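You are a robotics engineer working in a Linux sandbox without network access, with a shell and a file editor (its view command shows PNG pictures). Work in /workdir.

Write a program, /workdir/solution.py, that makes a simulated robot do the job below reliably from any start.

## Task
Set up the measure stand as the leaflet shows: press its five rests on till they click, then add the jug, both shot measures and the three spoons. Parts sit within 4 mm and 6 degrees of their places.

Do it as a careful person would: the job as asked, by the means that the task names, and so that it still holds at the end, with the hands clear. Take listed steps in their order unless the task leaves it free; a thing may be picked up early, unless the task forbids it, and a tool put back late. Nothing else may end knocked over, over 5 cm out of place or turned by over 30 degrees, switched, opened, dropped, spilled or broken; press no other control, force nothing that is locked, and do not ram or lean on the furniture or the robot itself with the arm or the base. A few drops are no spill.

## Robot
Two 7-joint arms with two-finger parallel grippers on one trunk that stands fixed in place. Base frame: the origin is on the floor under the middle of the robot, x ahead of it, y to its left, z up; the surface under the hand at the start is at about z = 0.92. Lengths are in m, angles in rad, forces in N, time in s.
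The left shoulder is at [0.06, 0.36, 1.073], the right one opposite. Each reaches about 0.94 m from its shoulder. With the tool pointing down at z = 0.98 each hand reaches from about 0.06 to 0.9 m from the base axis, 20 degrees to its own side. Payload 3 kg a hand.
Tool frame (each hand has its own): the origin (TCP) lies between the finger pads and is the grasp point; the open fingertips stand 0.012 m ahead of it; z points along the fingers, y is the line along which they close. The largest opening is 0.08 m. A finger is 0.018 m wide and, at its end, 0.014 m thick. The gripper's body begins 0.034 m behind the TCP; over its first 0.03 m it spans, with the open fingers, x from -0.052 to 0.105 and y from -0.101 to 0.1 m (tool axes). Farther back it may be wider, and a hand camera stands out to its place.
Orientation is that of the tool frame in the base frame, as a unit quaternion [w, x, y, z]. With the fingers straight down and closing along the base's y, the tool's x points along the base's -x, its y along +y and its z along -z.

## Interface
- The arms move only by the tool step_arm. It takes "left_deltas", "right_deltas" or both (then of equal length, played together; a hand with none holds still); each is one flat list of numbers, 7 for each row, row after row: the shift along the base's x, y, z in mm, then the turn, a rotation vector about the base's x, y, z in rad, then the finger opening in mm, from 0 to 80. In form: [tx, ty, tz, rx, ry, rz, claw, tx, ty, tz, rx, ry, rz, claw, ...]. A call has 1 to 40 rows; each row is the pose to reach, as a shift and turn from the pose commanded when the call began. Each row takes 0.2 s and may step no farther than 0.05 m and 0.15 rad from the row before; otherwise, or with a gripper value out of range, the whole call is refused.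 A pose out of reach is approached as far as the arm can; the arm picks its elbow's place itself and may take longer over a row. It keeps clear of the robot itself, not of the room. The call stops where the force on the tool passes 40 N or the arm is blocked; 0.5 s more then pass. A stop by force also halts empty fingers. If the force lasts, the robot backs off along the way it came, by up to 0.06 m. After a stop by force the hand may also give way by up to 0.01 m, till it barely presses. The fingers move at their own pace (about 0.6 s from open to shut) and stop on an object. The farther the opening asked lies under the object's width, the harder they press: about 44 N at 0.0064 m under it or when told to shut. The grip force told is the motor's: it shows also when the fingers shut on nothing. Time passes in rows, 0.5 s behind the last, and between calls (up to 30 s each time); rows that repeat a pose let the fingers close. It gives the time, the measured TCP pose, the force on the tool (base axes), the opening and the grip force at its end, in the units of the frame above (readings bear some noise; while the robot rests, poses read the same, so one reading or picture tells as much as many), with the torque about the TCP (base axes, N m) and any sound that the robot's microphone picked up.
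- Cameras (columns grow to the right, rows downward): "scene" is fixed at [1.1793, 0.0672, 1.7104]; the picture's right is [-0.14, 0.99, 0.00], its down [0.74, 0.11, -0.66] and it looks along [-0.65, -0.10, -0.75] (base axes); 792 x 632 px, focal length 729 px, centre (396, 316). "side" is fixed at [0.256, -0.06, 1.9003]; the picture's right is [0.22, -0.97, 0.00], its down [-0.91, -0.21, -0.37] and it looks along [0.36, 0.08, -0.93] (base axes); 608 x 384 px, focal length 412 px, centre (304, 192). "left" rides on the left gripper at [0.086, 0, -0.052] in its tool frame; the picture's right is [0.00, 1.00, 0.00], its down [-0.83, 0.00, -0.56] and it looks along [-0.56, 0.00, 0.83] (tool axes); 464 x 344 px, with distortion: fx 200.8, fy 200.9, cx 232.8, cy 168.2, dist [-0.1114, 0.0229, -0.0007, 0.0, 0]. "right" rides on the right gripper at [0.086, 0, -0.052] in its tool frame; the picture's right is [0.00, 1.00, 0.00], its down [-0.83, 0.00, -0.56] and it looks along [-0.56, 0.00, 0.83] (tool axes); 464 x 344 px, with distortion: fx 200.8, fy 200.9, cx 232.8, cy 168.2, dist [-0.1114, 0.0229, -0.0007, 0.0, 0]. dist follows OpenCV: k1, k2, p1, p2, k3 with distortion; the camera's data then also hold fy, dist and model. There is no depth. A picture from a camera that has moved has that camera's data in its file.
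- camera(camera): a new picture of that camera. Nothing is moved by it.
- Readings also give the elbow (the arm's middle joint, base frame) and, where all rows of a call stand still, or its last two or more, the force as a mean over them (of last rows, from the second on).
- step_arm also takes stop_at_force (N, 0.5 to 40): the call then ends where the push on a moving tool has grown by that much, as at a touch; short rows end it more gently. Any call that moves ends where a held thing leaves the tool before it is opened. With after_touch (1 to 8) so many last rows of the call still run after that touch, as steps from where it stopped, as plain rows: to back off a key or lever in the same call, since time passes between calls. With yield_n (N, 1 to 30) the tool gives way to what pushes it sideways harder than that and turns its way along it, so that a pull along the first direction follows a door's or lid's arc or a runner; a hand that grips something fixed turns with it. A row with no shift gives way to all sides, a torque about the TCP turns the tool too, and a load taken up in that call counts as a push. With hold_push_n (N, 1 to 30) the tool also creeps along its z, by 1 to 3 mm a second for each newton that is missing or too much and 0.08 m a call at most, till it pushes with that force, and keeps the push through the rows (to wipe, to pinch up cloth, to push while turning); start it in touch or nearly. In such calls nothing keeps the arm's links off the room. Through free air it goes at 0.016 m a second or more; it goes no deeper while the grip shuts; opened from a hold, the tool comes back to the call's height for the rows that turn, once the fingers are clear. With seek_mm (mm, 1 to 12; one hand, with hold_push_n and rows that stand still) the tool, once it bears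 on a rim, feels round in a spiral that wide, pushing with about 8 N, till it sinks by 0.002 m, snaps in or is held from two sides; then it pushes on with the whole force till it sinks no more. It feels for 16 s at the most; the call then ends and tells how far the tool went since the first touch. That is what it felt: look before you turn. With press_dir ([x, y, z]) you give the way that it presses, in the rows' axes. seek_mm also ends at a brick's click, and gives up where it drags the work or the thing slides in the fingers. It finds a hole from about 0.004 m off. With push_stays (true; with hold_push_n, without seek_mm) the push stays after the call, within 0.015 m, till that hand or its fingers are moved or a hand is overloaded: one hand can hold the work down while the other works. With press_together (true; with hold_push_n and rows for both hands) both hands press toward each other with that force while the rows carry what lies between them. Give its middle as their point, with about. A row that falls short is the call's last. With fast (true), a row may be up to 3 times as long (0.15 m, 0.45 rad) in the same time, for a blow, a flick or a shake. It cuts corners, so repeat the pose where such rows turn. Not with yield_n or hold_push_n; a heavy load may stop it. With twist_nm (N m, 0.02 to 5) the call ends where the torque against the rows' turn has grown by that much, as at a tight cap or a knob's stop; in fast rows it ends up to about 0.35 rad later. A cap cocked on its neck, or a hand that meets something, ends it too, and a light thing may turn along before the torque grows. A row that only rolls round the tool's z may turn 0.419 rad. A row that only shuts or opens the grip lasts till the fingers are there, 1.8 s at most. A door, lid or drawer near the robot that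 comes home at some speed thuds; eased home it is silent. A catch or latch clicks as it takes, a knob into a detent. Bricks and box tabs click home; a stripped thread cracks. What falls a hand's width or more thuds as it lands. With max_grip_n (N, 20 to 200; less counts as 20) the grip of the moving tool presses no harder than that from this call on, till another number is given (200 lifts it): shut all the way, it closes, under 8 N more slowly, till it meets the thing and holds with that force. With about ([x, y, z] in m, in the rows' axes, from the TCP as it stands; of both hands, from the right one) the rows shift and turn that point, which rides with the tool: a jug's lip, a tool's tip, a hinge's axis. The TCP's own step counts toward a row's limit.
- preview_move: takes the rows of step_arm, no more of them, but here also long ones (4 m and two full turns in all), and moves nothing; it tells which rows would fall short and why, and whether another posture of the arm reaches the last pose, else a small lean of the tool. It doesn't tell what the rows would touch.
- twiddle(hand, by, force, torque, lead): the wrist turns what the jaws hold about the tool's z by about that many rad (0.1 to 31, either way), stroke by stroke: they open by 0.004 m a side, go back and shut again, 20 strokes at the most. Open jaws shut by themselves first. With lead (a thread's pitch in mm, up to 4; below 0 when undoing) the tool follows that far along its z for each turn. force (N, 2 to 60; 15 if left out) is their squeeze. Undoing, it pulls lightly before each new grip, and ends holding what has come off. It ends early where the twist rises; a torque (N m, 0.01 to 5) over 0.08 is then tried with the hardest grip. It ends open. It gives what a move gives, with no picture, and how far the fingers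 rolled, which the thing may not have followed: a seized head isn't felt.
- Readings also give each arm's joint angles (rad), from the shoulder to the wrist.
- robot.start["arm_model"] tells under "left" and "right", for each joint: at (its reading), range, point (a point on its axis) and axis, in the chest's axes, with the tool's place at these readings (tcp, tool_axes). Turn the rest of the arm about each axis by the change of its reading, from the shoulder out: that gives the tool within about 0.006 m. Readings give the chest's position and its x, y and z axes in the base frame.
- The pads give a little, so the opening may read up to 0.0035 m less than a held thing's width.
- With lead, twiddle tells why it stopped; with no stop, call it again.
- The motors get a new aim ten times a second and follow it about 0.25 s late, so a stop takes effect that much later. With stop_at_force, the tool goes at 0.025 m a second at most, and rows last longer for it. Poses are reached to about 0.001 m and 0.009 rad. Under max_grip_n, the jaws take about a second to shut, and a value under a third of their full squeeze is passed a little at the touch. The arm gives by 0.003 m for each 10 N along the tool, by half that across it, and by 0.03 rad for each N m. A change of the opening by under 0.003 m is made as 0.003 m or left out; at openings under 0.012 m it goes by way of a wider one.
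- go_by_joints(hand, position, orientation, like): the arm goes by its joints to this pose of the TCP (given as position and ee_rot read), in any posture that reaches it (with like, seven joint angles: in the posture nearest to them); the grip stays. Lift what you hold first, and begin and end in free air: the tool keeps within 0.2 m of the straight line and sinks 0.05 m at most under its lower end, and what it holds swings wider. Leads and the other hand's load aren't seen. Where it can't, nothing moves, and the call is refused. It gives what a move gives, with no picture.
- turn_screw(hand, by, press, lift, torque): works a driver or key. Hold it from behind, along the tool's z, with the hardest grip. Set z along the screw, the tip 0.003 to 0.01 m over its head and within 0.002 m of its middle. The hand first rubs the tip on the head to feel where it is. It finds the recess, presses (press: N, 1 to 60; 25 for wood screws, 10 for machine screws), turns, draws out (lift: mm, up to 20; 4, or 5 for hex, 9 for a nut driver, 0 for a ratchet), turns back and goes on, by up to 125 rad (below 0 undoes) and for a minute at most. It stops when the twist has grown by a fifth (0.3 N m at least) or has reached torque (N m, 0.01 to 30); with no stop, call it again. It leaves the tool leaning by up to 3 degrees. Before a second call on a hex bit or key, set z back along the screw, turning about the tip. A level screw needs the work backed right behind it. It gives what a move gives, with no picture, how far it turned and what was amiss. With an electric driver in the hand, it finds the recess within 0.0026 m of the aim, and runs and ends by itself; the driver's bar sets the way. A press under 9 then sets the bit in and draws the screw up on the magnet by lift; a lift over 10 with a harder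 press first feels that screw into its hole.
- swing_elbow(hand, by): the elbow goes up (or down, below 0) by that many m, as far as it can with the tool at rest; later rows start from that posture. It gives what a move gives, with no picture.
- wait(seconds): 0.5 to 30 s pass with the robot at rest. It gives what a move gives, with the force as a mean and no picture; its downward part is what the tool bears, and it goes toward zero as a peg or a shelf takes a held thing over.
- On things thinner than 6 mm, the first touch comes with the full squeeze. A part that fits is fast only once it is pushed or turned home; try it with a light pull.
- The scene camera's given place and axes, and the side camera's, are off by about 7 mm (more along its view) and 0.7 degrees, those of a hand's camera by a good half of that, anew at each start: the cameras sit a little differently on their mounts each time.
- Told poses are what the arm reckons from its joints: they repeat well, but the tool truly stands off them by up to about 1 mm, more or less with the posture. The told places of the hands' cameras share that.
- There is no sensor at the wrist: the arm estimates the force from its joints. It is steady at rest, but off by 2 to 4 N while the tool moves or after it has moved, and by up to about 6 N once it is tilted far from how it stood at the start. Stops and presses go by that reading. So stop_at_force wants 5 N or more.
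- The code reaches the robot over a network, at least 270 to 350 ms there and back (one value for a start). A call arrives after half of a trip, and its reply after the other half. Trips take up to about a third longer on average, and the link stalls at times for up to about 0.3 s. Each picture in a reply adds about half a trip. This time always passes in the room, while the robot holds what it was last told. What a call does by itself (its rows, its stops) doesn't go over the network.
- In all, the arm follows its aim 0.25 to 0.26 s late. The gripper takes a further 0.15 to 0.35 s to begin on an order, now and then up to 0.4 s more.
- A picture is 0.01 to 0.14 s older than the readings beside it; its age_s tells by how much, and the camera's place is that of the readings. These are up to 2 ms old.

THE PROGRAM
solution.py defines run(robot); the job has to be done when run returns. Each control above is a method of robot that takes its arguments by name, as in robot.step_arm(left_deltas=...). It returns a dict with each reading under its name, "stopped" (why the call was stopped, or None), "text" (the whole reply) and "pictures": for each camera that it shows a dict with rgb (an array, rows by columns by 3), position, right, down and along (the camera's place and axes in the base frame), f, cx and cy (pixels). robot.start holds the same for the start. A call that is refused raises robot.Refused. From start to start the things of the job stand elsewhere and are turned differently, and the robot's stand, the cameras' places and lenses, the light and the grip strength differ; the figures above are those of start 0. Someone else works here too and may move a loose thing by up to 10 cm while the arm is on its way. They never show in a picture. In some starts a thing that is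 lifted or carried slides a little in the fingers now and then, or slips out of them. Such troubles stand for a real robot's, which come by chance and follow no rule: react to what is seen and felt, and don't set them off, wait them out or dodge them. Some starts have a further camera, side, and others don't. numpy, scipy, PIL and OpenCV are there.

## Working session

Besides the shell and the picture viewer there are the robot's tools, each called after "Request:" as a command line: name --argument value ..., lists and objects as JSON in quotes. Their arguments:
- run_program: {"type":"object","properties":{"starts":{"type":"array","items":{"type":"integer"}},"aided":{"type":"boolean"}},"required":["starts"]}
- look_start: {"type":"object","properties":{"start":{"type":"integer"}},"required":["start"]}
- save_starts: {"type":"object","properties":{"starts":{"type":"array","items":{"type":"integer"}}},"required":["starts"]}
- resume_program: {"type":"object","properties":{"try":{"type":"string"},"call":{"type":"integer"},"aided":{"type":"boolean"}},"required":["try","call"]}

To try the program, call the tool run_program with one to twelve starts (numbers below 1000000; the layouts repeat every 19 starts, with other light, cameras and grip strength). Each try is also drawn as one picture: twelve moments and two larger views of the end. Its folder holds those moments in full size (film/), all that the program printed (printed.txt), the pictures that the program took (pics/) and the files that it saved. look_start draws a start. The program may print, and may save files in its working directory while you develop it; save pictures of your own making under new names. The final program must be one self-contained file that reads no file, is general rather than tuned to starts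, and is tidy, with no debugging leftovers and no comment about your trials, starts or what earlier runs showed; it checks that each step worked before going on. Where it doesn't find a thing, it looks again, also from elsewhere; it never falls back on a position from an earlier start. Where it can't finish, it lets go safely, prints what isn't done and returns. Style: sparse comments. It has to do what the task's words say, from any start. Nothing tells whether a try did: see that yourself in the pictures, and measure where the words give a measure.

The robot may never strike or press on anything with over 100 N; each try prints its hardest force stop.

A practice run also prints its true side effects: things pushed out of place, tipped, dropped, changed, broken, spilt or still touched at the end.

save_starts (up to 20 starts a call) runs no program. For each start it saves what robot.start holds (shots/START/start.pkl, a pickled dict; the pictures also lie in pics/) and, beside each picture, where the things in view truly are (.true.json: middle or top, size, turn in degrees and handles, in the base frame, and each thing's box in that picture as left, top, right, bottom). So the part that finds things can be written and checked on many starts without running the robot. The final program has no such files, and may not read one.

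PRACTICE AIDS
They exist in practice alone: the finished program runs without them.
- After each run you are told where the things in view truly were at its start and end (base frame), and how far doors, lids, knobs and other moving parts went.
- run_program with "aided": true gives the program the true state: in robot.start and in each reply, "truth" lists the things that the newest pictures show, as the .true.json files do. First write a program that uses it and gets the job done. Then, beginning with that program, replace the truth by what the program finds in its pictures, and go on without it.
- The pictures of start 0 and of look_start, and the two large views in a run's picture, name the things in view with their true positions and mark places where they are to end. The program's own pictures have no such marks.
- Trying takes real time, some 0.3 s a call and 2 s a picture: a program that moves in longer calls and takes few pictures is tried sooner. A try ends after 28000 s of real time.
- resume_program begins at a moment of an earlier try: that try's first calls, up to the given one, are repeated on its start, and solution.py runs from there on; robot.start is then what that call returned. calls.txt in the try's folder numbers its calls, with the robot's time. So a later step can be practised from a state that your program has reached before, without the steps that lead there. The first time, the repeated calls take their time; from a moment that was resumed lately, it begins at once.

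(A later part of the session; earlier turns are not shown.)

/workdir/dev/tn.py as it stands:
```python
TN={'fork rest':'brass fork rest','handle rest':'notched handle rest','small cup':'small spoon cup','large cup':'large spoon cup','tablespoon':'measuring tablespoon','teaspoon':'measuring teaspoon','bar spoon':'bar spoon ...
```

Request:
run_program --starts '[146,147,148,149,150,151,152,153,154,155]' --aided true

```text
start 146: the program ran to its end; ended at 2600 s after 1251 calls; force stops 0; side effects: none; picture: runs/027_start146/film.png
truly, at the start (base frame, m): walnut measure stand middle [0.686, -0.048, 0.931], turned -90.0 degrees; measuring jug middle [0.537, 0.364, 0.974], turned -33.0 degrees; double shot measure middle [0.511, 0.058, 0.958], turned -72.0 degrees; single shot measure middle [0.742, 0.274, 0.933], turned 56.0 degrees; measuring tablespoon middle [0.623, 0.179, 0.925], turned -81.0 degrees; measuring teaspoon middle [0.5, 0.187, 0.923], turned -74.0 degrees; bar spoon middle [0.596, -0.062, 0.932], turned -92.0 degrees; brass fork rest middle [0.52, -0.003, 0.928], turned -32.0 degrees; brass fork rest middle [0.524, -0.091, 0.936], turned 46.0 degrees; large spoon cup middle [0.506, -0.144, 0.937], turned -91.0 degrees; small spoon cup middle [0.506, -0.204, 0.939], turned -91.0 degrees; notched handle rest middle [0.505, -0.284, 0.945], turned -1.0 degrees; cocktail strainer middle [0.694, -0.339, 0.927], turned -82.0 degrees; shaker lid middle [0.885, -0.365, 1.07], turned -90.0 degrees; ice tongs middle [0.558, -0.465, 0.931], turned -87.0 degrees; vodka bottle cap middle [0.912, 0.225, 1.196], turned -82.0 degrees
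truly, at the end (base frame, m): walnut measure stand middle [0.685, -0.048, 0.931], turned -90.0 degrees; measuring jug middle [0.702, 0.081, 0.988], turned -90.0 degrees; double shot measure middle [0.725, -0.023, 0.972], turned -162.0 degrees; single shot measure middle [0.677, -0.059, 0.947], turned 64.0 degrees; measuring tablespoon middle [0.722, -0.147, 0.954], turned -88.0 degrees; measuring teaspoon middle [0.675, -0.147, 0.957], turned -89.0 degrees; bar spoon middle [0.634, -0.048, 0.963], turned -90.0 degrees; brass fork rest middle [0.634, 0.043, 0.953], turned -90.0 degrees; brass fork rest middle [0.633, -0.107, 0.953], turned -90.0 degrees; large spoon cup middle [0.721, -0.183, 0.943], turned -167.0 degrees; small spoon cup middle [0.674, -0.183, 0.945], turned -147.0 degrees; notched handle rest middle [0.698, -0.123, 0.951], turned -90.0 degrees; measure stand leaflet middle [0.862, -0.05, 1.053], turned -90.0 degrees; narrow parts board middle [0.505, -0.179, 0.926], turned -91.0 degrees; vodka bottle middle [0.912, 0.225, 1.061], turned -82.0 degrees; vodka bottle cap middle [0.912, 0.225, 1.196], turned -82.0 degrees
truly, parts that move: syrup pump slides from 0 (shut) to 20 (open) mm: -0 at the start, -0 to -0 on the way, -0 at the end
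The bar spoon: it slid in the fingers
The jug: it slipped out of the fingers
job done at 1440
topple recovered in 428
The jug: it slipped out of the fingers
near recovered in 181
The jug: it slipped out of the fingers
any recovered in 180
The jug: it slipped out of the fingers
RuntimeError('time cap')

start 147: the program ran to its end; ended at 2603 s after 1378 calls; force stops 0; side effects: none; picture: runs/027_start147/film.png
truly, at the start (base frame, m): walnut measure stand middle [0.636, 0.052, 0.931], turned -90.0 degrees; measuring jug middle [0.525, 0.552, 0.974], turned 35.0 degrees; double shot measure middle [0.468, 0.149, 0.958], turned -77.0 degrees; single shot measure middle [0.772, 0.313, 0.933], turned -88.0 degrees; measuring tablespoon middle [0.663, 0.333, 0.925], turned -50.0 degrees; measuring teaspoon middle [0.521, 0.319, 0.923], turned -114.0 degrees; bar spoon middle [0.54, 0.039, 0.932], turned -95.0 degrees; brass fork rest middle [0.51, 0.097, 0.928], turned -151.0 degrees; brass fork rest middle [0.403, 0.139, 0.928], turned 0.0 degrees; large spoon cup middle [0.496, -0.141, 0.935], turned -19.0 degrees; small spoon cup middle [0.43, -0.145, 0.936], turned 99.0 degrees; notched handle rest middle [0.459, -0.245, 0.931], turned -88.0 degrees; vodka bottle cap middle [0.862, 0.325, 1.196], turned -82.0 degrees; apple liqueur bottle cap middle [0.856, 0.445, 1.161], turned -94.0 degrees; shaker lid middle [0.835, -0.265, 1.07], turned -90.0 degrees; cocktail strainer middle [0.644, -0.239, 0.927], turned -82.0 degrees
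truly, at the end (base frame, m): walnut measure stand middle [0.641, 0.056, 0.931], turned -91.0 degrees; measuring jug middle [0.66, 0.184, 0.988], turned -91.0 degrees; double shot measure middle [0.68, 0.08, 0.972], turned -19.0 degrees; single shot measure middle [0.633, 0.044, 0.947], turned -94.0 degrees; measuring tablespoon middle [0.677, -0.045, 0.954], turned -91.0 degrees; measuring teaspoon middle [0.629, -0.045, 0.957], turned -91.0 degrees; bar spoon middle [0.589, 0.057, 0.963], turned -91.0 degrees; brass fork rest middle [0.588, -0.003, 0.953], turned -90.0 degrees; brass fork rest middle [0.59, 0.147, 0.953], turned -91.0 degrees; large spoon cup middle [0.676, -0.08, 0.943], turned -26.0 degrees; small spoon cup middle [0.629, -0.079, 0.945], turned 84.0 degrees; notched handle rest middle [0.653, -0.019, 0.951], turned -90.0 degrees; narrow parts board middle [0.462, -0.075, 0.926], turned -90.0 degrees; measure stand leaflet middle [0.812, 0.05, 1.053], turned -90.0 degrees; mixing glass middle [0.585, -0.58, 0.985], turned -90.0 degrees; vodka bottle middle [0.862, 0.325, 1.061], turned -82.0 degrees
truly, parts that move: syrup pump slides from 0 (shut) to 20 (open) mm: -0 at the start, -0 to -0 on the way, -0 at the end
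The teaspoon: it slipped out of the fingers
The jug: it slipped out of the fingers
job done at 1221
topple recovered in 421
The jug: it slipped out of the fingers
near recovered in 177
The jug: it slipped out of the fingers
any recovered in 179
The jug: it slipped out of the fingers
near recovered in 192
RuntimeError('time cap')

start 148: the program ran to its end; ended at 2337 s after 1085 calls; force stops 1, the hardest at 40 N; side effects: none; picture: runs/027_start148/film.png
truly, at the start (base frame, m): walnut measure stand middle [0.686, -0.098, 0.931], turned -90.0 degrees; measuring jug middle [0.752, 0.29, 0.974], turned 3.0 degrees; double shot measure middle [0.505, 0.017, 0.958], turned -119.0 degrees; single shot measure middle [0.708, 0.17, 0.933], turned -127.0 degrees; measuring tablespoon middle [0.645, 0.137, 0.925], turned -91.0 degrees; measuring teaspoon middle [0.582, 0.165, 0.923], turned -85.0 degrees; bar spoon middle [0.593, -0.123, 0.932], turned -93.0 degrees; brass fork rest middle [0.512, -0.09, 0.947], turned -90.0 degrees; brass fork rest middle [0.512, -0.135, 0.947], turned -90.0 degrees; large spoon cup middle [0.498, -0.328, 0.937], turned -79.0 degrees; small spoon cup middle [0.512, -0.25, 0.939], turned -90.0 degrees; notched handle rest middle [0.481, -0.383, 0.933], turned -151.0 degrees; narrow parts board middle [0.512, -0.225, 0.926], turned -90.0 degrees; ice tongs middle [0.558, -0.515, 0.931], turned -87.0 degrees; cocktail strainer middle [0.694, -0.388, 0.927], turned -82.0 degrees; shaker lid middle [0.885, -0.415, 1.07], turned -90.0 degrees
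truly, at the end (base frame, m): walnut measure stand middle [0.69, -0.1, 0.931], turned -90.0 degrees; measuring jug middle [0.705, 0.029, 0.988], turned -90.0 degrees; double shot measure middle [0.73, -0.077, 0.972], turned 150.0 degrees; single shot measure middle [0.683, -0.112, 0.947], turned 151.0 degrees; measuring tablespoon middle [0.728, -0.2, 0.954], turned -89.0 degrees; measuring teaspoon middle [0.681, -0.199, 0.957], turned -90.0 degrees; bar spoon middle [0.638, -0.1, 0.963], turned -90.0 degrees; brass fork rest middle [0.638, -0.16, 0.953], turned -90.0 degrees; brass fork rest middle [0.638, -0.01, 0.953], turned -90.0 degrees; large spoon cup middle [0.727, -0.235, 0.943], turned -128.0 degrees; small spoon cup middle [0.68, -0.235, 0.945], turned -154.0 degrees; notched handle rest middle [0.703, -0.175, 0.951], turned -90.0 degrees; ice tongs middle [0.558, -0.515, 0.931], turned -87.0 degrees; side plate middle [0.615, 0.66, 0.93], turned -90.0 degrees; mixing glass middle [0.635, -0.73, 0.985], turned -90.0 degrees
truly, parts that move: syrup pump slides from 0 (shut) to 20 (open) mm: -0 at the start, -0 to -0 on the way, -0 at the end
The jug: it slipped out of the fingers
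job done at 1185
The jug: it slid in the fingers
topple recovered in 466
The jug: it slipped out of the fingers
near recovered in 283
The jug: it slipped out of the fingers
any recovered in 394

start 149: the program ran to its end; ended at 1077 s after 630 calls; force stops 0; side effects: none; picture: runs/027_start149/film.png
truly, at the start (base frame, m): walnut measure stand middle [0.686, 0.002, 0.931], turned -90.0 degrees; measuring jug middle [0.669, 0.467, 0.974], turned 34.0 degrees; double shot measure middle [0.507, 0.091, 0.958], turned -93.0 degrees; single shot measure middle [0.75, 0.332, 0.933], turned -162.0 degrees; measuring tablespoon middle [0.67, 0.28, 0.925], turned -69.0 degrees; measuring teaspoon middle [0.567, 0.213, 0.923], turned -69.0 degrees; bar spoon middle [0.579, -0.002, 0.932], turned -88.0 degrees; brass fork rest middle [0.512, 0.01, 0.947], turned -90.0 degrees; brass fork rest middle [0.512, -0.035, 0.947], turned -90.0 degrees; large spoon cup middle [0.512, -0.09, 0.937], turned -90.0 degrees; small spoon cup middle [0.512, -0.15, 0.939], turned -90.0 degrees; notched handle rest middle [0.479, -0.215, 0.934], turned 180.0 degrees; narrow parts board middle [0.512, -0.125, 0.926], turned -90.0 degrees; ice tongs middle [0.558, -0.415, 0.931], turned -87.0 degrees; cocktail strainer middle [0.694, -0.289, 0.927], turned -82.0 degrees; shaker lid middle [0.885, -0.315, 1.07], turned -90.0 degrees
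truly, at the end (base frame, m): walnut measure stand middle [0.686, 0.002, 0.931], turned -90.0 degrees; measuring jug middle [0.669, 0.467, 0.974], turned 34.0 degrees; double shot measure middle [0.507, 0.091, 0.958], turned -93.0 degrees; single shot measure middle [0.75, 0.332, 0.933], turned -162.0 degrees; measuring tablespoon middle [0.725, -0.098, 0.954], turned -90.0 degrees; measuring teaspoon middle [0.567, 0.213, 0.923], turned -69.0 degrees; bar spoon middle [0.579, -0.002, 0.932], turned -88.0 degrees; brass fork rest middle [0.634, -0.058, 0.953], turned -90.0 degrees; brass fork rest middle [0.634, 0.092, 0.953], turned -90.0 degrees; large spoon cup middle [0.724, -0.133, 0.943], turned -149.0 degrees; small spoon cup middle [0.677, -0.133, 0.945], turned -164.0 degrees; notched handle rest middle [0.7, -0.073, 0.951], turned -90.0 degrees; ice tongs middle [0.558, -0.415, 0.931], turned -87.0 degrees; mixing glass middle [0.635, -0.63, 0.985], turned -90.0 degrees; lemon half middle [0.615, 0.725, 0.932], turned -90.0 degrees; lemon half middle [0.585, 0.777, 0.932], turned 50.0 degrees
truly, parts that move: syrup pump slides from 0 (shut) to 20 (open) mm: -0 at the start, -0 to -0 on the way, -0 at the end
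Trouble('the teaspoon is not to be found') Traceback (most recent call last):
  File "solution.py", line 2335, in run
    _ARM[0]='near'; job.work(); print('job done at %.0f'%job.rig.reply['time'])
                    ~~~~~~~~^^
  File "solution.py", line 2144, in work
    raise Trouble(f"the {part.name} {reason}")
<run_path>.Trouble: the teaspoon is not to be found

start 150: the program ran to its end; ended at 2293 s after 1060 calls; force stops 0; side effects: none; picture: runs/027_start150/film.png
truly, at the start (base frame, m): walnut measure stand middle [0.636, -0.098, 0.931], turned -90.0 degrees; measuring jug middle [0.478, 0.358, 0.974], turned 47.0 degrees; double shot measure middle [0.457, 0.001, 0.958], turned -93.0 degrees; single shot measure middle [0.67, 0.211, 0.933], turned -176.0 degrees; measuring tablespoon middle [0.603, 0.141, 0.925], turned -85.0 degrees; measuring teaspoon middle [0.447, 0.131, 0.923], turned -68.0 degrees; bar spoon middle [0.54, -0.111, 0.932], turned -95.0 degrees; brass fork rest middle [0.479, -0.058, 0.928], turned 61.0 degrees; brass fork rest middle [0.44, -0.118, 0.936], turned -122.0 degrees; large spoon cup middle [0.46, -0.193, 0.937], turned -90.0 degrees; small spoon cup middle [0.459, -0.253, 0.939], turned -90.0 degrees; notched handle rest middle [0.483, -0.322, 0.935], turned 55.0 degrees; narrow parts board middle [0.46, -0.228, 0.926], turned -90.0 degrees; vodka bottle cap middle [0.862, 0.175, 1.196], turned -82.0 degrees; cocktail strainer middle [0.644, -0.389, 0.927], turned -82.0 degrees; ice tongs middle [0.508, -0.515, 0.931], turned -87.0 degrees
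truly, at the end (base frame, m): walnut measure stand middle [0.635, -0.097, 0.931], turned -90.0 degrees; measuring jug middle [0.654, 0.032, 0.988], turned -91.0 degrees; double shot measure middle [0.674, -0.073, 0.972], turned 177.0 degrees; single shot measure middle [0.627, -0.11, 0.947], turned -156.0 degrees; measuring tablespoon middle [0.673, -0.196, 0.954], turned -90.0 degrees; measuring teaspoon middle [0.625, -0.195, 0.957], turned -91.0 degrees; bar spoon middle [0.583, -0.099, 0.963], turned -90.0 degrees; brass fork rest middle [0.584, -0.007, 0.953], turned -91.0 degrees; brass fork rest middle [0.583, -0.157, 0.953], turned -90.0 degrees; large spoon cup middle [0.671, -0.232, 0.943], turned -151.0 degrees; small spoon cup middle [0.624, -0.232, 0.945], turned -148.0 degrees; notched handle rest middle [0.648, -0.172, 0.951], turned -90.0 degrees; ice tongs middle [0.508, -0.515, 0.931], turned -87.0 degrees; lemon half middle [0.535, 0.677, 0.932], turned 50.0 degrees; lemon half middle [0.565, 0.625, 0.932], turned -90.0 degrees; side plate middle [0.565, 0.66, 0.93], turned -90.0 degrees
truly, parts that move: syrup pump slides from 0 (shut) to 20 (open) mm: -0 at the start, -0 to -0 on the way, -0 at the end
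The fork rest: it slid in the fingers
The tablespoon: it slid in the fingers
The jug: it slipped out of the fingers
The jug: the fingers met something on the way down
The jug: it slipped out of the fingers
job done at 1862
The jug: it slid in the fingers
topple recovered in 424

start 151: the program ran to its end; ended at 2603 s after 1086 calls; force stops 0; side effects: none; picture: runs/027_start151/film.png
truly, at the start (base frame, m): walnut measure stand middle [0.686, 0.052, 0.931], turned -90.0 degrees; measuring jug middle [0.649, 0.513, 0.974], turned 177.0 degrees; double shot measure middle [0.507, 0.17, 0.958], turned -80.0 degrees; single shot measure middle [0.764, 0.358, 0.933], turned 118.0 degrees; measuring tablespoon middle [0.634, 0.297, 0.925], turned -95.0 degrees; measuring teaspoon middle [0.552, 0.323, 0.923], turned -101.0 degrees; bar spoon middle [0.594, 0.028, 0.932], turned -91.0 degrees; brass fork rest middle [0.516, 0.085, 0.947], turned -92.0 degrees; brass fork rest middle [0.514, 0.04, 0.947], turned -92.0 degrees; large spoon cup middle [0.512, -0.015, 0.937], turned -92.0 degrees; small spoon cup middle [0.509, -0.074, 0.939], turned -92.0 degrees; notched handle rest middle [0.484, -0.135, 0.935], turned -178.0 degrees; narrow parts board middle [0.51, -0.05, 0.926], turned -92.0 degrees; apple liqueur bottle cap middle [0.906, 0.445, 1.161], turned -94.0 degrees; vodka bottle cap middle [0.912, 0.325, 1.196], turned -82.0 degrees; ice tongs middle [0.558, -0.365, 0.931], turned -87.0 degrees
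truly, at the end (base frame, m): walnut measure stand middle [0.686, 0.052, 0.931], turned -90.0 degrees; measuring jug middle [0.45, 0.292, 0.954], turned -113.0 degrees; double shot measure middle [0.724, 0.077, 0.972], turned -22.0 degrees; single shot measure middle [0.677, 0.04, 0.947], turned 109.0 degrees; measuring tablespoon middle [0.724, -0.049, 0.954], turned -88.0 degrees; measuring teaspoon middle [0.676, -0.048, 0.957], turned -89.0 degrees; bar spoon middle [0.634, 0.045, 0.962], turned -90.0 degrees; brass fork rest middle [0.633, 0.142, 0.953], turned -90.0 degrees; brass fork rest middle [0.634, -0.008, 0.953], turned -90.0 degrees; large spoon cup middle [0.723, -0.083, 0.943], turned -156.0 degrees; small spoon cup middle [0.676, -0.083, 0.945], turned -156.0 degrees; notched handle rest middle [0.699, -0.023, 0.951], turned -90.0 degrees; mixing glass middle [0.635, -0.58, 0.985], turned -90.0 degrees; narrow parts board middle [0.51, -0.05, 0.926], turned -92.0 degrees; ice tongs middle [0.558, -0.365, 0.931], turned -87.0 degrees
truly, parts that move: syrup pump slides from 0 (shut) to 20 (open) mm: -0 at the start, -0 to -0 on the way, -0 at the end
The jug: it slipped out of the fingers
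job done at 1060
topple recovered in 636
The jug: it slid in the fingers
near recovered in 159
lab: it slid in the fingers
The jug: it slipped out of the fingers
The jug: it slid in the fingers
RuntimeError('time cap')

start 152: the program ran to its end; ended at 2285 s after 1117 calls; force stops 1, the hardest at 45 N; side effects: none; picture: runs/027_start152/film.png
truly, at the start (base frame, m): walnut measure stand middle [0.736, -0.148, 0.931], turned -90.0 degrees; measuring jug middle [0.59, 0.294, 0.974], turned 142.0 degrees; double shot measure middle [0.568, -0.073, 0.958], turned -113.0 degrees; single shot measure middle [0.815, 0.148, 0.933], turned 16.0 degrees; measuring tablespoon middle [0.7, 0.096, 0.925], turned -81.0 degrees; measuring teaspoon middle [0.592, 0.126, 0.923], turned -103.0 degrees; bar spoon middle [0.624, -0.171, 0.932], turned -90.0 degrees; brass fork rest middle [0.566, -0.15, 0.947], turned -93.0 degrees; brass fork rest middle [0.564, -0.195, 0.947], turned -93.0 degrees; large spoon cup middle [0.561, -0.25, 0.937], turned -93.0 degrees; small spoon cup middle [0.558, -0.31, 0.939], turned -93.0 degrees; notched handle rest middle [0.584, -0.377, 0.935], turned -3.0 degrees; narrow parts board middle [0.56, -0.285, 0.926], turned -93.0 degrees; ice tongs middle [0.608, -0.565, 0.931], turned -87.0 degrees; cocktail strainer middle [0.744, -0.438, 0.927], turned -82.0 degrees; shaker lid middle [0.935, -0.465, 1.07], turned -90.0 degrees
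truly, at the end (base frame, m): walnut measure stand middle [0.737, -0.147, 0.931], turned -90.0 degrees; measuring jug middle [0.753, -0.02, 0.988], turned -90.0 degrees; double shot measure middle [0.777, -0.122, 0.972], turned 171.0 degrees; single shot measure middle [0.729, -0.16, 0.947], turned 46.0 degrees; measuring tablespoon middle [0.776, -0.246, 0.954], turned -89.0 degrees; measuring teaspoon middle [0.729, -0.247, 0.957], turned -90.0 degrees; bar spoon middle [0.685, -0.149, 0.963], turned -90.0 degrees; brass fork rest middle [0.685, -0.058, 0.953], turned -90.0 degrees; brass fork rest middle [0.685, -0.208, 0.953], turned -90.0 degrees; large spoon cup middle [0.774, -0.282, 0.943], turned -135.0 degrees; small spoon cup middle [0.727, -0.283, 0.945], turned -142.0 degrees; notched handle rest middle [0.751, -0.222, 0.951], turned -90.0 degrees; ice tongs middle [0.608, -0.565, 0.931], turned -87.0 degrees; lemon half middle [0.635, 0.627, 0.932], turned 50.0 degrees; lemon half middle [0.665, 0.576, 0.932], turned -90.0 degrees; side plate middle [0.665, 0.61, 0.93], turned -90.0 degrees
truly, parts that move: syrup pump slides from 0 (shut) to 20 (open) mm: -0 at the start, -0 to -0 on the way, -0 at the end
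The jug: it slipped out of the fingers
The jug: it slid in the fingers
job done at 912
topple recovered in 388
lab: the left arm fell short
near recovered in 67
The jug: stopped in row 2 (left hand): the force on the tool passed its limit at 45 N (the readings are from after the stop); the commanded pose is now the measured one
any recovered in 261
The jug: it slipped out of the fingers
near recovered in 211
topple recovered in 437

start 153: the program ran to its end; ended at 2600 s after 1184 calls; force stops 0; side effects: none; picture: runs/027_start153/film.png
truly, at the start (base frame, m): walnut measure stand middle [0.636, 0.002, 0.931], turned -90.0 degrees; measuring jug middle [0.56, 0.514, 0.974], turned 148.0 degrees; double shot measure middle [0.462, 0.092, 0.958], turned -78.0 degrees; single shot measure middle [0.688, 0.351, 0.933], turned 21.0 degrees; measuring tablespoon middle [0.571, 0.266, 0.925], turned -89.0 degrees; measuring teaspoon middle [0.485, 0.222, 0.923], turned -114.0 degrees; bar spoon middle [0.541, -0.037, 0.932], turned -88.0 degrees; brass fork rest middle [0.421, 0.03, 0.928], turned -174.0 degrees; brass fork rest middle [0.47, -0.004, 0.936], turned -179.0 degrees; large spoon cup middle [0.444, -0.065, 0.937], turned -65.0 degrees; small spoon cup middle [0.438, -0.18, 0.939], turned 40.0 degrees; notched handle rest middle [0.485, -0.288, 0.933], turned -82.0 degrees; vodka bottle cap middle [0.862, 0.275, 1.196], turned -82.0 degrees; apple liqueur bottle cap middle [0.856, 0.395, 1.161], turned -94.0 degrees; vodka bottle middle [0.862, 0.275, 1.061], turned -82.0 degrees; shaker lid middle [0.835, -0.315, 1.07], turned -90.0 degrees
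truly, at the end (base frame, m): walnut measure stand middle [0.636, 0.002, 0.931], turned -90.0 degrees; measuring jug middle [0.393, 0.21, 0.954], turned 94.0 degrees; double shot measure middle [0.676, 0.028, 0.972], turned -4.0 degrees; single shot measure middle [0.629, -0.009, 0.947], turned 23.0 degrees; measuring tablespoon middle [0.674, -0.097, 0.954], turned -88.0 degrees; measuring teaspoon middle [0.626, -0.096, 0.957], turned -90.0 degrees; bar spoon middle [0.584, 0.0, 0.963], turned -90.0 degrees; brass fork rest middle [0.584, 0.092, 0.953], turned 90.0 degrees; brass fork rest middle [0.584, -0.058, 0.953], turned 90.0 degrees; large spoon cup middle [0.673, -0.133, 0.943], turned -125.0 degrees; small spoon cup middle [0.626, -0.133, 0.945], turned -62.0 degrees; notched handle rest middle [0.649, -0.073, 0.951], turned -90.0 degrees; narrow parts board middle [0.462, -0.125, 0.926], turned -90.0 degrees; mixing glass middle [0.585, -0.63, 0.985], turned -90.0 degrees; ice tongs middle [0.508, -0.415, 0.931], turned -87.0 degrees; measure stand leaflet middle [0.812, 0.0, 1.053], turned -90.0 degrees
truly, parts that move: syrup pump slides from 0 (shut) to 20 (open) mm: -0 at the start, -0 to -0 on the way, -0 at the end
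The fork rest: it slipped out of the fingers
The teaspoon: it slipped out of the fingers
On the way to a viewpoint: the left arm fell short
The jug: it slipped out of the fingers
job done at 1686
The jug: there is no room to take hold of it
RuntimeError('time cap')

start 154: the program ran to its end; ended at 2602 s after 1060 calls; force stops 0; side effects: none; picture: runs/027_start154/film.png
truly, at the start (base frame, m): walnut measure stand middle [0.736, 0.002, 0.931], turned -90.0 degrees; measuring jug middle [0.649, 0.493, 0.974], turned -26.0 degrees; double shot measure middle [0.578, 0.124, 0.958], turned -85.0 degrees; single shot measure middle [0.709, 0.356, 0.933], turned 103.0 degrees; measuring tablespoon middle [0.673, 0.244, 0.925], turned -93.0 degrees; measuring teaspoon middle [0.598, 0.232, 0.923], turned -94.0 degrees; bar spoon middle [0.638, -0.009, 0.932], turned -93.0 degrees; brass fork rest middle [0.57, 0.056, 0.928], turned -110.0 degrees; brass fork rest middle [0.562, -0.035, 0.947], turned -90.0 degrees; large spoon cup middle [0.562, -0.09, 0.937], turned -90.0 degrees; small spoon cup middle [0.531, -0.147, 0.937], turned -79.0 degrees; notched handle rest middle [0.578, -0.227, 0.935], turned 26.0 degrees; narrow parts board middle [0.562, -0.125, 0.926], turned -90.0 degrees; ice tongs middle [0.608, -0.415, 0.931], turned -87.0 degrees; apple liqueur bottle cap middle [0.956, 0.395, 1.161], turned -94.0 degrees; cocktail strainer middle [0.744, -0.288, 0.927], turned -82.0 degrees
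truly, at the end (base frame, m): walnut measure stand middle [0.735, 0.006, 0.931], turned -90.0 degrees; measuring jug middle [0.689, 0.414, 0.954], turned 166.0 degrees; double shot measure middle [0.775, 0.032, 0.972], turned -23.0 degrees; single shot measure middle [0.728, -0.007, 0.947], turned 171.0 degrees; measuring tablespoon middle [0.774, -0.093, 0.954], turned -89.0 degrees; measuring teaspoon middle [0.726, -0.093, 0.957], turned -90.0 degrees; bar spoon middle [0.683, 0.005, 0.963], turned -90.0 degrees; brass fork rest middle [0.683, -0.054, 0.953], turned 90.0 degrees; brass fork rest middle [0.682, 0.096, 0.953], turned -90.0 degrees; large spoon cup middle [0.772, -0.129, 0.943], turned -176.0 degrees; small spoon cup middle [0.725, -0.129, 0.945], turned -95.0 degrees; notched handle rest middle [0.748, -0.069, 0.951], turned -90.0 degrees; ice tongs middle [0.608, -0.415, 0.931], turned -87.0 degrees; mixing glass middle [0.685, -0.63, 0.985], turned -90.0 degrees
truly, parts that move: syrup pump slides from 0 (shut) to 20 (open) mm: -0 at the start, -0 to -0 on the way, -0 at the end
The jug: it slipped out of the fingers
job done at 1196
RuntimeError('time cap')

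start 155: the program ran to its end; ended at 2292 s after 1067 calls; force stops 1, the hardest at 42 N; side effects: none; picture: runs/027_start155/film.png
truly, at the start (base frame, m): walnut measure stand middle [0.686, -0.148, 0.931], turned -90.0 degrees; measuring jug middle [0.555, 0.292, 0.974], turned 26.0 degrees; double shot measure middle [0.523, -0.061, 0.958], turned -87.0 degrees; single shot measure middle [0.809, 0.136, 0.933], turned -145.0 degrees; measuring tablespoon middle [0.7, 0.115, 0.925], turned -63.0 degrees; measuring teaspoon middle [0.549, 0.063, 0.923], turned -50.0 degrees; bar spoon middle [0.585, -0.204, 0.932], turned -95.0 degrees; brass fork rest middle [0.508, -0.153, 0.947], turned -92.0 degrees; brass fork rest middle [0.506, -0.198, 0.947], turned -92.0 degrees; large spoon cup middle [0.505, -0.253, 0.937], turned -92.0 degrees; small spoon cup middle [0.502, -0.313, 0.939], turned -92.0 degrees; notched handle rest middle [0.532, -0.41, 0.934], turned -2.0 degrees; narrow parts board middle [0.503, -0.288, 0.926], turned -92.0 degrees; ice tongs middle [0.558, -0.565, 0.931], turned -87.0 degrees; cocktail strainer middle [0.694, -0.438, 0.927], turned -82.0 degrees; shaker lid middle [0.885, -0.465, 1.07], turned -90.0 degrees
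truly, at the end (base frame, m): walnut measure stand middle [0.687, -0.147, 0.931], turned -90.0 degrees; measuring jug middle [0.702, -0.02, 0.988], turned -89.0 degrees; double shot measure middle [0.726, -0.121, 0.972], turned -166.0 degrees; single shot measure middle [0.68, -0.159, 0.947], turned -173.0 degrees; measuring tablespoon middle [0.726, -0.246, 0.954], turned -89.0 degrees; measuring teaspoon middle [0.679, -0.246, 0.957], turned -89.0 degrees; bar spoon middle [0.635, -0.149, 0.963], turned -90.0 degrees; brass fork rest middle [0.635, -0.058, 0.953], turned -90.0 degrees; brass fork rest middle [0.636, -0.208, 0.953], turned -89.0 degrees; large spoon cup middle [0.725, -0.282, 0.943], turned -136.0 degrees; small spoon cup middle [0.678, -0.282, 0.945], turned -138.0 degrees; notched handle rest middle [0.701, -0.222, 0.951], turned -90.0 degrees; ice tongs middle [0.558, -0.565, 0.931], turned -87.0 degrees; lemon half middle [0.585, 0.627, 0.932], turned 50.0 degrees; lemon half middle [0.615, 0.576, 0.932], turned -90.0 degrees; side plate middle [0.615, 0.61, 0.93], turned -90.0 degrees
truly, parts that move: syrup pump slides from 0 (shut) to 20 (open) mm: -0 at the start, -0 to -0 on the way, -0 at the end
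The single measure: it slipped out of the fingers
The jug: it slipped out of the fingers
job done at 1353
The jug: it slipped out of the fingers
topple recovered in 737
The jug: it slipped out of the fingers
near recovered in 195
```

```bash
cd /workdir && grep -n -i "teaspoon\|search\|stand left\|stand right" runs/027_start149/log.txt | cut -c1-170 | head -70
```

```text
1:  25 stand right (685.7 2.3 918.8 y0.2 t0.0) 0.72 [ 2.5  2.1  8.7 -1.   0.2 -3.6]
2:  61 stand left (687.3 2.5 920.1 y0.0 t0.1) 0.83 [-1.9 -2.1  4.   4.8 -0.4 12.6]
4: 161 examine? teaspoon #29 0.35 (-16.2 -4.6 14.8 y-73.8 t7.9) err[138, -205, 14] ty-69.0 tt9 h0
5: 161 search #29 board (-174.9 -127.1 -1.1 y-0.1 t0.0) fo fo ha sm la ta te? ba si do ju
6: 161 MISSING teaspoon ['teaspoon']
9: 267 examine? teaspoon #59 0.43 (34.8 33.5 15.3 y-29.1 t9.5) err[172, -146, 14] ty-69.0 tt9 h0
11: 276 examine? teaspoon #62 0.36 (-4.5 -15.3 13.3 y-21.6 t7.0) err[129, -193, 13] ty-69.0 tt9 h0
12: 276 search #62 board (-175.0 -127.1 -0.9 y-0.1 t0.1) fo fo ha sm la ta te? ba si do ju
48: 648 MISSING teaspoon ['teaspoon']
51: 748 examine? teaspoon #127 0.45 (35.6 33.8 14.9 y-28.5 t9.2) err[173, -145, 14] ty-69.0 tt9 h0
52: 768 examine? teaspoon #130 0.34 (-108.6 -117.6 -0.2 y-6.9 t9.4) err[17, -293, -2] ty-69.0 tt9 h0
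54: 790 examine? teaspoon #133 0.34 (-4.0 -15.8 13.5 y-17.9 t7.8) err[127, -192, 13] ty-69.0 tt9 h0
55: 808 examine? teaspoon #136 0.14 (-361.7 -623.1 1.7 y45.0 t9.4) err[-265, -809, -1] ty-69.0 tt9 h0
56: 808 search #136 board (-176.4 -127.8 -0.5 y0.0 t0.2) te? ba si do ju
57: 808 MISSING teaspoon ['teaspoon']
60: 909 examine? teaspoon #166 0.43 (44.0 28.0 9.1 y-20.2 t10.8) err[177, -149, 7] ty-69.0 tt9 h0
62: 931 examine? teaspoon #169 0.33 (-107.8 -118.0 2.7 y-23.5 t8.7) err[27, -296, 0] ty-69.0 tt9 h0
64: 952 examine? teaspoon #172 0.36 (-5.0 -15.5 13.9 y-21.5 t6.2) err[128, -193, 14] ty-69.0 tt9 h0
65: 952 search #172 board (-176.5 -127.5 -0.7 y-0.0 t0.1) te? ba si do ju
66: 952 MISSING teaspoon ['teaspoon']
69:1050 examine? teaspoon #199 0.44 (36.1 33.5 14.6 y-28.4 t9.2) err[174, -145, 14] ty-69.0 tt9 h0
71:1058 examine? teaspoon #202 0.36 (-3.6 -16.0 12.9 y-17.2 t6.9) err[127, -192, 13] ty-69.0 tt9 h0
72:1077 examine? teaspoon #205 0.15 (-361.2 -623.6 1.0 y44.7 t9.8) err[-264, -810, -2] ty-69.0 tt9 h0
73:1077 search #205 board (-176.4 -127.9 -0.7 y0.0 t0.1) te? ba si do ju
74:!!!! Trouble('the teaspoon is not to be found') Traceback (most recent call last):
80:<run_path>.Trouble: the teaspoon is not to be found
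```

```bash
cd /workdir && for s in 153 154; do echo == $s; sed -n '/CYCLE/,$p' runs/027_start$s/log.txt | grep -v "  stand #" | cut -c1-170 | head -70; done
```

```text
== 153
1686 === CYCLE topple
1686 MOVE jug l c2.9 (-12.0 141.1 111.1 y-141.2 t13.4) -> (-69.1 366.8 67.4 y19.6 t47.8) w2/20 r0
1713   held #231 gap 2.9 0.45/0.39 err[1, 6, 0] ty78.0 tt51 
1724 LOSE jug 0.58
1724 MISSING jug ['jug']
1776   tumbled jug #238 0 0.22 (-111.8 456.2 49.3 y178.8 t84.7) err[-22, 17, 4] ty91.0 tt83 3s
1776   SENSE jug #238 0.52 t83 -> 0.52 t83
1776 examine? jug #238 0.52 (-136.2 410.4 37.8 y-159.0 t83.3) err[-1, 7, 3] ty91.0 tt83 h1
1796   tumbled jug #241 0 0.33 (-69.9 471.9 37.8 y-143.7 t69.7) err[10, 31, 12] ty91.0 tt83 3s
1796   SENSE jug #241 0.51 t83 -> 0.51 t83
1796 examine? jug #241 0.51 (-136.1 410.6 38.0 y-159.3 t83.5) err[-1, 8, 3] ty91.0 tt83 h2
1815   tumbled jug #244 0 0.27 (-59.5 462.2 42.8 y-153.4 t74.3) err[27, 21, 9] ty91.0 tt83 2s
1815   SENSE jug #244 0.46 t99 -> 0.46 t99
1815 examine? jug #244 0.46 (-9.3 397.0 57.4 y145.8 t98.7) err[18, 5, 7] ty91.0 tt83 h2
1835   tumbled jug #247 0 0.27 (-46.2 451.9 32.8 y-154.6 t79.2) err[32, 11, -4] ty91.0 tt83 3s
1835   SENSE jug #247 0.52 t95 -> 0.52 t95
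1835 examine? jug #247 0.52 (-7.8 388.3 66.3 y135.5 t95.4) err[19, -2, 17] ty91.0 tt83 h3
1835 search #247 board (-174.7 -127.1 0.3 y-0.2 t0.1) ju?
1854   tumbled jug #250 0.05 0.25 (-105.9 456.3 44.5 y-179.4 t86.1) err[-16, 17, -3] ty91.0 tt83 30s
1893   tumbled jug #253 0 0.16 (-75.1 443.8 44.5 y74.0 t83.0) err[-5, 5, 22] ty91.0 tt83 3s
1893   SENSE jug #253 0.54 t96 -> 0.54 t96
1893 examine jug l #253 0.54 (-8.8 387.8 68.0 y135.0 t95.4) err[19, -3, 18] ty91.0 tt83 
!!!! The jug: there is no room to take hold of it
1915   tumbled jug #256 0 0.29 (-48.9 457.9 45.2 y-156.6 t79.1) err[33, 17, 7] ty91.0 tt83 2s
1915   SENSE jug #256 0.54 t96 -> 0.54 t96
1915 LOSE jug 0.54
1915 examine jug l #256 0.47 None  
1915 MISSING jug ['jug']
1972 UNWIND left [ 0.7 -1.1 -0.7  2.2 -0.6  1.8  0.1]
1975   -> [-0.6 -0.7  0.   2.3  0.   1.5 -0.6]
1985   tumbled jug #263 0 0.25 (-104.2 451.9 33.9 y-174.2 t86.8) err[-11, 13, -14] ty91.0 tt83 3s
1985   SENSE jug #263 0.51 t83 -> 0.51 t83
1985 examine? jug #263 0.44 (-136.3 410.4 38.3 y-159.0 t83.6) err[-1, 7, 3] ty91.0 tt83 h0
2005   tumbled jug #266 0 0.25 (-52.6 462.8 31.7 y-155.6 t69.2) err[26, 22, 4] ty91.0 tt83 3s
2005   SENSE jug #266 0.53 t94 -> 0.53 t94
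2005 examine? jug #266 0.46 (-5.6 390.8 60.5 y138.9 t94.4) err[21, 0, 13] ty91.0 tt83 h0
2025   tumbled jug #269 0 0.28 (-62.3 444.3 35.9 y-143.4 t82.2) err[26, 4, -4] ty91.0 tt83 2s
2025   SENSE jug #269 0.50 t96 -> 0.50 t96
2025 examine? jug #269 0.43 (-7.8 391.0 63.5 y138.5 t95.6) err[19, 0, 15] ty91.0 tt83 h0
2045   tumbled jug #272 0 0.35 (-76.2 465.9 32.3 y-136.8 t71.9) err[9, 25, 5] ty91.0 tt83 4s
2045   SENSE jug #272 0.52 t83 -> 0.52 t83
2045 examine? jug #272 0.45 (-136.4 410.2 38.3 y-158.9 t83.5) err[-1, 7, 3] ty91.0 tt83 h0
2045 search #272 board (-174.7 -127.1 0.3 y-0.2 t0.1) ju?
2064   tumbled jug #275 0.05 0.36 (-155.2 385.7 31.8 y-135.0 t65.9) err[-19, -8, 9] ty91.0 tt83 28s
2101   tumbled jug #278 0 0.24 (-131.5 451.5 49.4 y-157.0 t90.4) err[-27, 18, -2] ty91.0 tt83 3s
2101   SENSE jug #278 0.44 t74 -> 0.44 t74
2101 examine? jug #278 0.37 (-148.7 396.7 30.7 y-146.7 t73.6) err[-12, 0, 3] ty91.0 tt83 h0
2240   tumbled jug #305 0 0.34 (-74.1 472.1 26.7 y-140.8 t63.8) err[9, 33, 5] ty91.0 tt83 3s
2240   SENSE jug #305 0.52 t83 -> 0.52 t83
2240 examine? jug #305 0.45 (-135.8 410.5 38.8 y-158.7 t83.1) err[-1, 7, 3] ty91.0 tt83 h0
2260   tumbled jug #308 0 0.25 (-73.3 456.5 39.0 y46.6 t77.8) err[-5, 22, 25] ty91.0 tt83 2s
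2260   SENSE jug #308 0.51 t97 -> 0.51 t97
2260 examine? jug #308 0.44 (-7.6 395.5 58.3 y143.8 t97.5) err[19, 4, 8] ty91.0 tt83 h0
2280   tumbled jug #311 0 0.36 (-80.7 467.1 37.0 y-134.8 t72.5) err[7, 26, 8] ty91.0 tt83 3s
2280   SENSE jug #311 0.52 t83 -> 0.52 t83
2280 examine? jug #311 0.45 (-135.8 410.8 38.5 y-159.0 t83.1) err[-1, 8, 2] ty91.0 tt83 h0
2299   tumbled jug #314 0 0.27 (-67.5 466.5 40.8 y-149.3 t68.8) err[21, 26, 11] ty91.0 tt83 3s
2299   SENSE jug #314 0.48 t99 -> 0.48 t99
2299 examine? jug #314 0.41 (-9.2 397.2 59.2 y145.4 t99.1) err[18, 5, 7] ty91.0 tt83 h0
2318   tumbled jug #317 0 0.23 (-46.4 407.3 17.3 y178.2 t41.7) err[66, -8, 18] ty91.0 tt83 2s
2318   SENSE jug #317 0.34 t89 -> 0.34 t89
2318 examine? jug #317 0.27 (7.1 369.4 53.1 y122.4 t89.3) err[34, -4, 9] ty91.0 tt83 h0
2337   tumbled jug #320 0 0.24 (-89.7 448.4 44.3 y-124.0 t85.1) err[7, 9, 3] ty91.0 tt83 3s
2337   SENSE jug #320 0.53 t83 -> 0.53 t83
2337 examine? jug #320 0.46 (-136.2 410.4 39.3 y-158.3 t83.0) err[-1, 7, 3] ty91.0 tt83 h0
2337 search #320 board (-174.0 -126.6 -3.0 y-0.2 t0.5) ju?
2337 MISSING jug ['jug']
2398   tumbled jug #327 0 0.29 (-84.5 450.0 51.8 y-133.1 t85.9) err[13, 12, 7] ty91.0 tt83 3s
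2398   SENSE jug #327 0.50 t83 -> 0.50 t83
2398 examine? jug #327 0.50 (-135.9 409.8 38.9 y-158.0 t83.2) err[-1, 7, 3] ty91.0 tt83 h1
== 154
1196 === CYCLE topple
1196 MOVE jug l c2.2 (-28.3 87.9 110.2 y-65.3 t6.7) -> (-62.0 430.4 121.6 y-125.3 t46.3) w2/20 r0
1224   held #144 gap 3.2 0.45/0.48 err[-4, -4, 1] ty-149.0 tt53 
1235 LOSE jug 0.53
1235 MISSING jug ['jug']
1290   tumbled jug #151 0 0.24 (-91.5 463.0 35.1 y-93.8 t81.0) err[3, 25, -3] ty166.0 tt83 3s
1290   SENSE jug #151 0.46 t82 -> 0.46 t82
1290 examine? jug #151 0.46 (-56.8 466.4 37.0 y-125.1 t82.6) err[-5, 2, 4] ty166.0 tt83 h0
1307 UNWIND left [ 1.8  0.8 -2.6  2.3  0.4  1.6 -1. ]
1313   -> [-0.6 -0.7  0.   2.3  0.   1.5 -0.6]
1324   tumbled jug #154 0 0.28 (-110.2 452.4 26.0 y-87.0 t70.3) err[-13, 21, -2] ty166.0 tt83 3s
1324   SENSE jug #154 0.48 t83 -> 0.48 t83
1324 examine? jug #154 0.48 (-56.9 466.3 36.6 y-124.9 t83.1) err[-6, 2, 3] ty166.0 tt83 h0
1343   tumbled jug #157 0 0.25 (-127.0 459.9 32.0 y-90.8 t69.1) err[-26, 37, 3] ty166.0 tt83 3s
1343   SENSE jug #157 0.29 t68 -> 0.29 t68
1343 examine? jug #157 0.29 (-43.6 481.8 25.6 y-135.2 t67.8) err[-1, 19, 6] ty166.0 tt83 h0
1364   tumbled jug #160 0 0.25 (-126.3 397.5 24.5 y-130.2 t68.0) err[-25, -17, 1] ty166.0 tt83 3s
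1364   SENSE jug #160 0.33 t100 -> 0.33 t100
1364 examine? jug #160 0.33 (-75.2 343.2 55.8 y-72.1 t99.7) err[-7, -16, 6] ty166.0 tt83 h0
1384   tumbled jug #163 0 0.24 (-128.3 383.3 28.1 y-109.7 t49.6) err[-31, -30, 18] ty166.0 tt83 4s
1384   SENSE jug #163 0.31 t98 -> 0.31 t98
1384 examine? jug #163 0.31 (-73.2 340.0 53.3 y-69.0 t97.4) err[-8, -17, 6] ty166.0 tt83 h0
1405   tumbled jug #166 0 0.29 (-48.0 356.8 39.5 y-56.6 t97.4) err[14, 0, -10] ty166.0 tt83 3s
1405   SENSE jug #166 0.48 t82 -> 0.48 t82
1405 examine? jug #166 0.48 (-57.3 466.1 37.5 y-125.0 t82.6) err[-6, 2, 4] ty166.0 tt83 h0
1405 search #166 board (-175.2 -131.8 -2.6 y-0.0 t0.2) ju?
1426   tumbled jug #169 0.05 0.29 (-130.5 434.4 38.7 y-81.2 t68.7) err[-29, 16, 11] ty166.0 tt83 30s
1587   tumbled jug #196 0 0.22 (-107.8 438.2 38.3 y-75.1 t83.4) err[-8, 18, -4] ty166.0 tt83 3s
1587   SENSE jug #196 0.46 t82 -> 0.46 t82
1587 examine? jug #196 0.46 (-55.7 466.1 38.5 y-124.9 t82.7) err[-5, 2, 4] ty166.0 tt83 h0
1608   tumbled jug #199 0 0.22 (-109.5 437.4 34.1 y-85.6 t76.6) err[-9, 16, -3] ty166.0 tt83 3s
1608   SENSE jug #199 0.44 t82 -> 0.44 t82
1608 examine? jug #199 0.44 (-55.9 466.4 36.8 y-124.4 t82.5) err[-5, 2, 2] ty166.0 tt83 h0
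1628   tumbled jug #202 0 0.23 (-126.3 396.1 20.6 y-63.5 t60.0) err[-26, -8, 1] ty166.0 tt83 3s
1628   SENSE jug #202 0.31 t98 -> 0.31 t98
1628 examine? jug #202 0.31 (-73.3 340.0 55.0 y-69.8 t97.5) err[-9, -16, 6] ty166.0 tt83 h0
1628 search #202 board (-174.3 -131.8 -2.8 y-0.1 t0.4) ju?
1628 MISSING jug ['jug']
1688   tumbled jug #209 0 0.31 (-52.5 353.4 48.7 y-59.5 t100.0) err[8, -4, -4] ty166.0 tt83 4s
1688   SENSE jug #209 0.36 t102 -> 0.36 t102
1688 examine? jug #209 0.36 (-73.5 349.4 55.0 y-76.3 t101.4) err[-2, -12, 2] ty166.0 tt83 h0
1709   tumbled jug #212 0 0.22 (-103.3 437.4 36.7 y-75.2 t83.1) err[-3, 18, -5] ty166.0 tt83 3s
1709   SENSE jug #212 0.45 t82 -> 0.45 t82
1709 examine? jug #212 0.45 (-55.9 466.1 38.3 y-124.9 t82.7) err[-5, 2, 3] ty166.0 tt83 h0
1728   tumbled jug #215 0 0.30 (-128.3 423.6 26.4 y-65.9 t70.0) err[-27, 14, -3] ty166.0 tt83 3s
1728   SENSE jug #215 0.45 t83 -> 0.45 t83
1728 examine? jug #215 0.45 (-56.2 466.1 37.6 y-124.4 t82.8) err[-6, 2, 3] ty166.0 tt83 h0
1748   tumbled jug #218 0 0.24 (-127.4 389.5 35.1 y-115.1 t53.7) err[-29, -23, 21] ty166.0 tt83 3s
1748   SENSE jug #218 0.30 t98 -> 0.30 t98
1748 examine? jug #218 0.30 (-73.3 340.7 55.5 y-69.8 t98.1) err[-9, -16, 6] ty166.0 tt83 h0
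1768   tumbled jug #221 0 0.21 (-100.1 339.0 40.2 y-98.6 t81.1) err[-2, -48, 2] ty166.0 tt83 4s
1768   SENSE jug #221 0.30 t79 -> 0.30 t79
1768 examine? jug #221 0.30 (-48.3 309.3 31.1 y-50.9 t79.0) err[-2, -42, 0] ty166.0 tt83 h0
1768 search #221 board (-174.3 -131.8 -2.8 y-0.1 t0.4) ju?
1790   tumbled jug #224 0.05 0.27 (-131.1 444.7 31.4 y-82.5 t68.1) err[-31, 25, 3] ty166.0 tt83 30s
1949   tumbled jug #251 0 0.22 (-108.2 437.3 44.1 y-75.9 t83.9) err[-7, 18, 1] ty166.0 tt83 3s
1949   SENSE jug #251 0.46 t83 -> 0.46 t83
1949 examine? jug #251 0.46 (-56.8 466.0 39.0 y-124.8 t83.2) err[-5, 2, 3] ty166.0 tt83 h0
1969   tumbled jug #254 0 0.24 (-131.4 387.6 37.0 y-114.4 t68.0) err[-29, -28, 8] ty166.0 tt83 3s
1969   SENSE jug #254 0.33 t100 -> 0.33 t100
1969 examine? jug #254 0.33 (-75.2 342.8 56.6 y-71.7 t99.4) err[-8, -15, 6] ty166.0 tt83 h0
1988   tumbled jug #257 0 0.26 (-127.6 449.8 36.4 y-94.6 t64.4) err[-29, 22, 11] ty166.0 tt83 3s
1988   SENSE jug #257 0.46 t82 -> 0.46 t82
1988 examine? jug #257 0.46 (-57.0 465.8 38.7 y-124.5 t82.7) err[-5, 2, 3] ty166.0 tt83 h0
2011   tumbled jug #260 0 0.22 (-414.2 -589.1 33.2 y-89.5 t83.9) err[-316, -1015, -2] ty166.0 tt83 5s
2011   SENSE jug #260 0.31 t87 -> 0.31 t87
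2011 examine? jug #260 0.31 (-328.4 -570.1 32.7 y-172.2 t87.2) err[-321, -1019, 2] ty166.0 tt83 h0
2037   tumbled jug #263 0 0.32 (-30.3 -46.0 57.5 y163.6 t89.0) err[59, -491, 23] ty166.0 tt83 6s
2037   SENSE jug #263 0.32 t89 -> 0.36 t92
2037 examine? jug #263 0.00 (168.0 -132.6 63.8 y147.5 t92.1) err[158, -533, 26] ty166.0 tt83 h0
```

```bash
cd /workdir && export OMP_NUM_THREADS=1 && sed -n 80,140p dev/dv.py && cat dev/t_tum.py dev/p.py
```

```text
    return _cache[run]
def view(run,i,mounts=None):
    """i as in the log: #i is the i-th picture (1-based)"""
    s=dec([shots(run)[i-1]])[0]; v=mkviews([s],mounts or {k:m.copy() for k,m in s['mounts'].items()})[0]; v.s=s; return v
def views(run,idx,mounts=None):
    mounts=mounts or {k:m.copy() for k,m in shots(run)[idx[-1]-1]['mounts'].items()}
    return [view(run,i,mounts) for i in idx]
def pics(run,idx,n=4,sc=0.8,crop=None):
    ims=[]
    for i in idx:
        im=dec([shots(run)[i-1]])[0]['rgb'].copy()
        if crop: im=im[crop[1]:crop[3],crop[0]:crop[2]].copy()
        cv2.putText(im,str(i),(5,20),0,0.6,(255,0,255),2); ims.append(im)
    grid(ims,n,'/workdir/v/a.png',sc)
import sys,time; sys.path.insert(0,'/workdir/dev'); sys.path.insert(0,'/workdir')
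from dv import *
from tn import TN
import pickle
class FakeRobot: start=pickle.load(open('/workdir/shots/0/start.pkl','rb'))
def restore(s):
    j=Job(FakeRobot); j.stand,j.anchor,j.board=s['stand'],s['anchor'],s['board']
    for p,(pose,done) in zip(j.parts,s['parts']): p.pose,p.done=pose,done
    return j
def desc(pl):
    if pl.goal is None: return '%s%s(%.1f)'%('DRAG' if pl.on_top else 'SHOVE',pl.arm.hand[0],pl.cost)
    a=pl.part.pose@pl.hold; b=pl.goal@pl.hold
    return '%s %s%s(%.1f w%d l%d>%d r%d)'%(pl.part.name,'F' if pl.final else 'M',pl.arm.hand[0],pl.cost,pl.width*1000,tilt_of(a@DOWN)/DEG,tilt_of(b@DOWN)/DEG,distance(pl.goal,pl.outcome)[1]/DEG)
def case(a):
    run,k,idx=a; V=views(run,idx); j=restore(V[0].s); part=j.parts[k]; part.fell=True
    t=[t for s in V for t in s.s['truth'] if t['name']==TN[part.name]][0]
    guess=part.pose if part.pose is not None else j.stand@part.place
    part.pose=None
    guess=shift(np.array(t['centre'])+[0.015,-0.02,0]-part.middle(guess))@guess
    W=[v.without([],[(STAND,j.stand),*((o.shape,o.pose) for o in j.known())]) for v in V]
    t0=time.time(); sc,pose=part.tumbled(guess,W,j.space(),0.05); part.pose=pose; t1=time.time()
    sc2,pose=part.locate(j.unhidden(V,part),j.ground(),j.space(part)); part.pose=pose
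    try: pl=desc(j.choose(part))
    except Trouble as e: pl=e
    print(run,part.name,'%.2f %.2f'%(sc,sc2),np.round((part.middle()-t['centre'])*1000),'tilt %.0f/%d'%(tilt_of(pose)/DEG,t['tilt']),'%.0fs %.0fs'%(t1-t0,time.time()-t1),pl,flush=True)
    return [show(v,[(part.shape,pose)],size=(440,300),pad=25) for v in V[:3]]
if __name__=='__main__':
    from multiprocessing import Pool
    C=eval(sys.argv[1])
    grid(sum(Pool(2).map(case,C,1),[]),3,'/workdir/v/a.png',1)
import sys; sys.path.insert(0,'/workdir/dev')
from dv import *
ims=[]
for a in sys.argv[1:]:
    run,idx=a.split(':')
    for i in idx.split(','):
        im=dec([shots(run)[int(i)-1]])[0]['rgb'].copy(); cv2.putText(im,run[-2:]+'#'+i,(5,20),0,0.6,(255,0,255),2); ims.append(im)
grid(ims,min(len(ims),4 if len(ims)>6 else 3),'/workdir/v/a.png',1)
```

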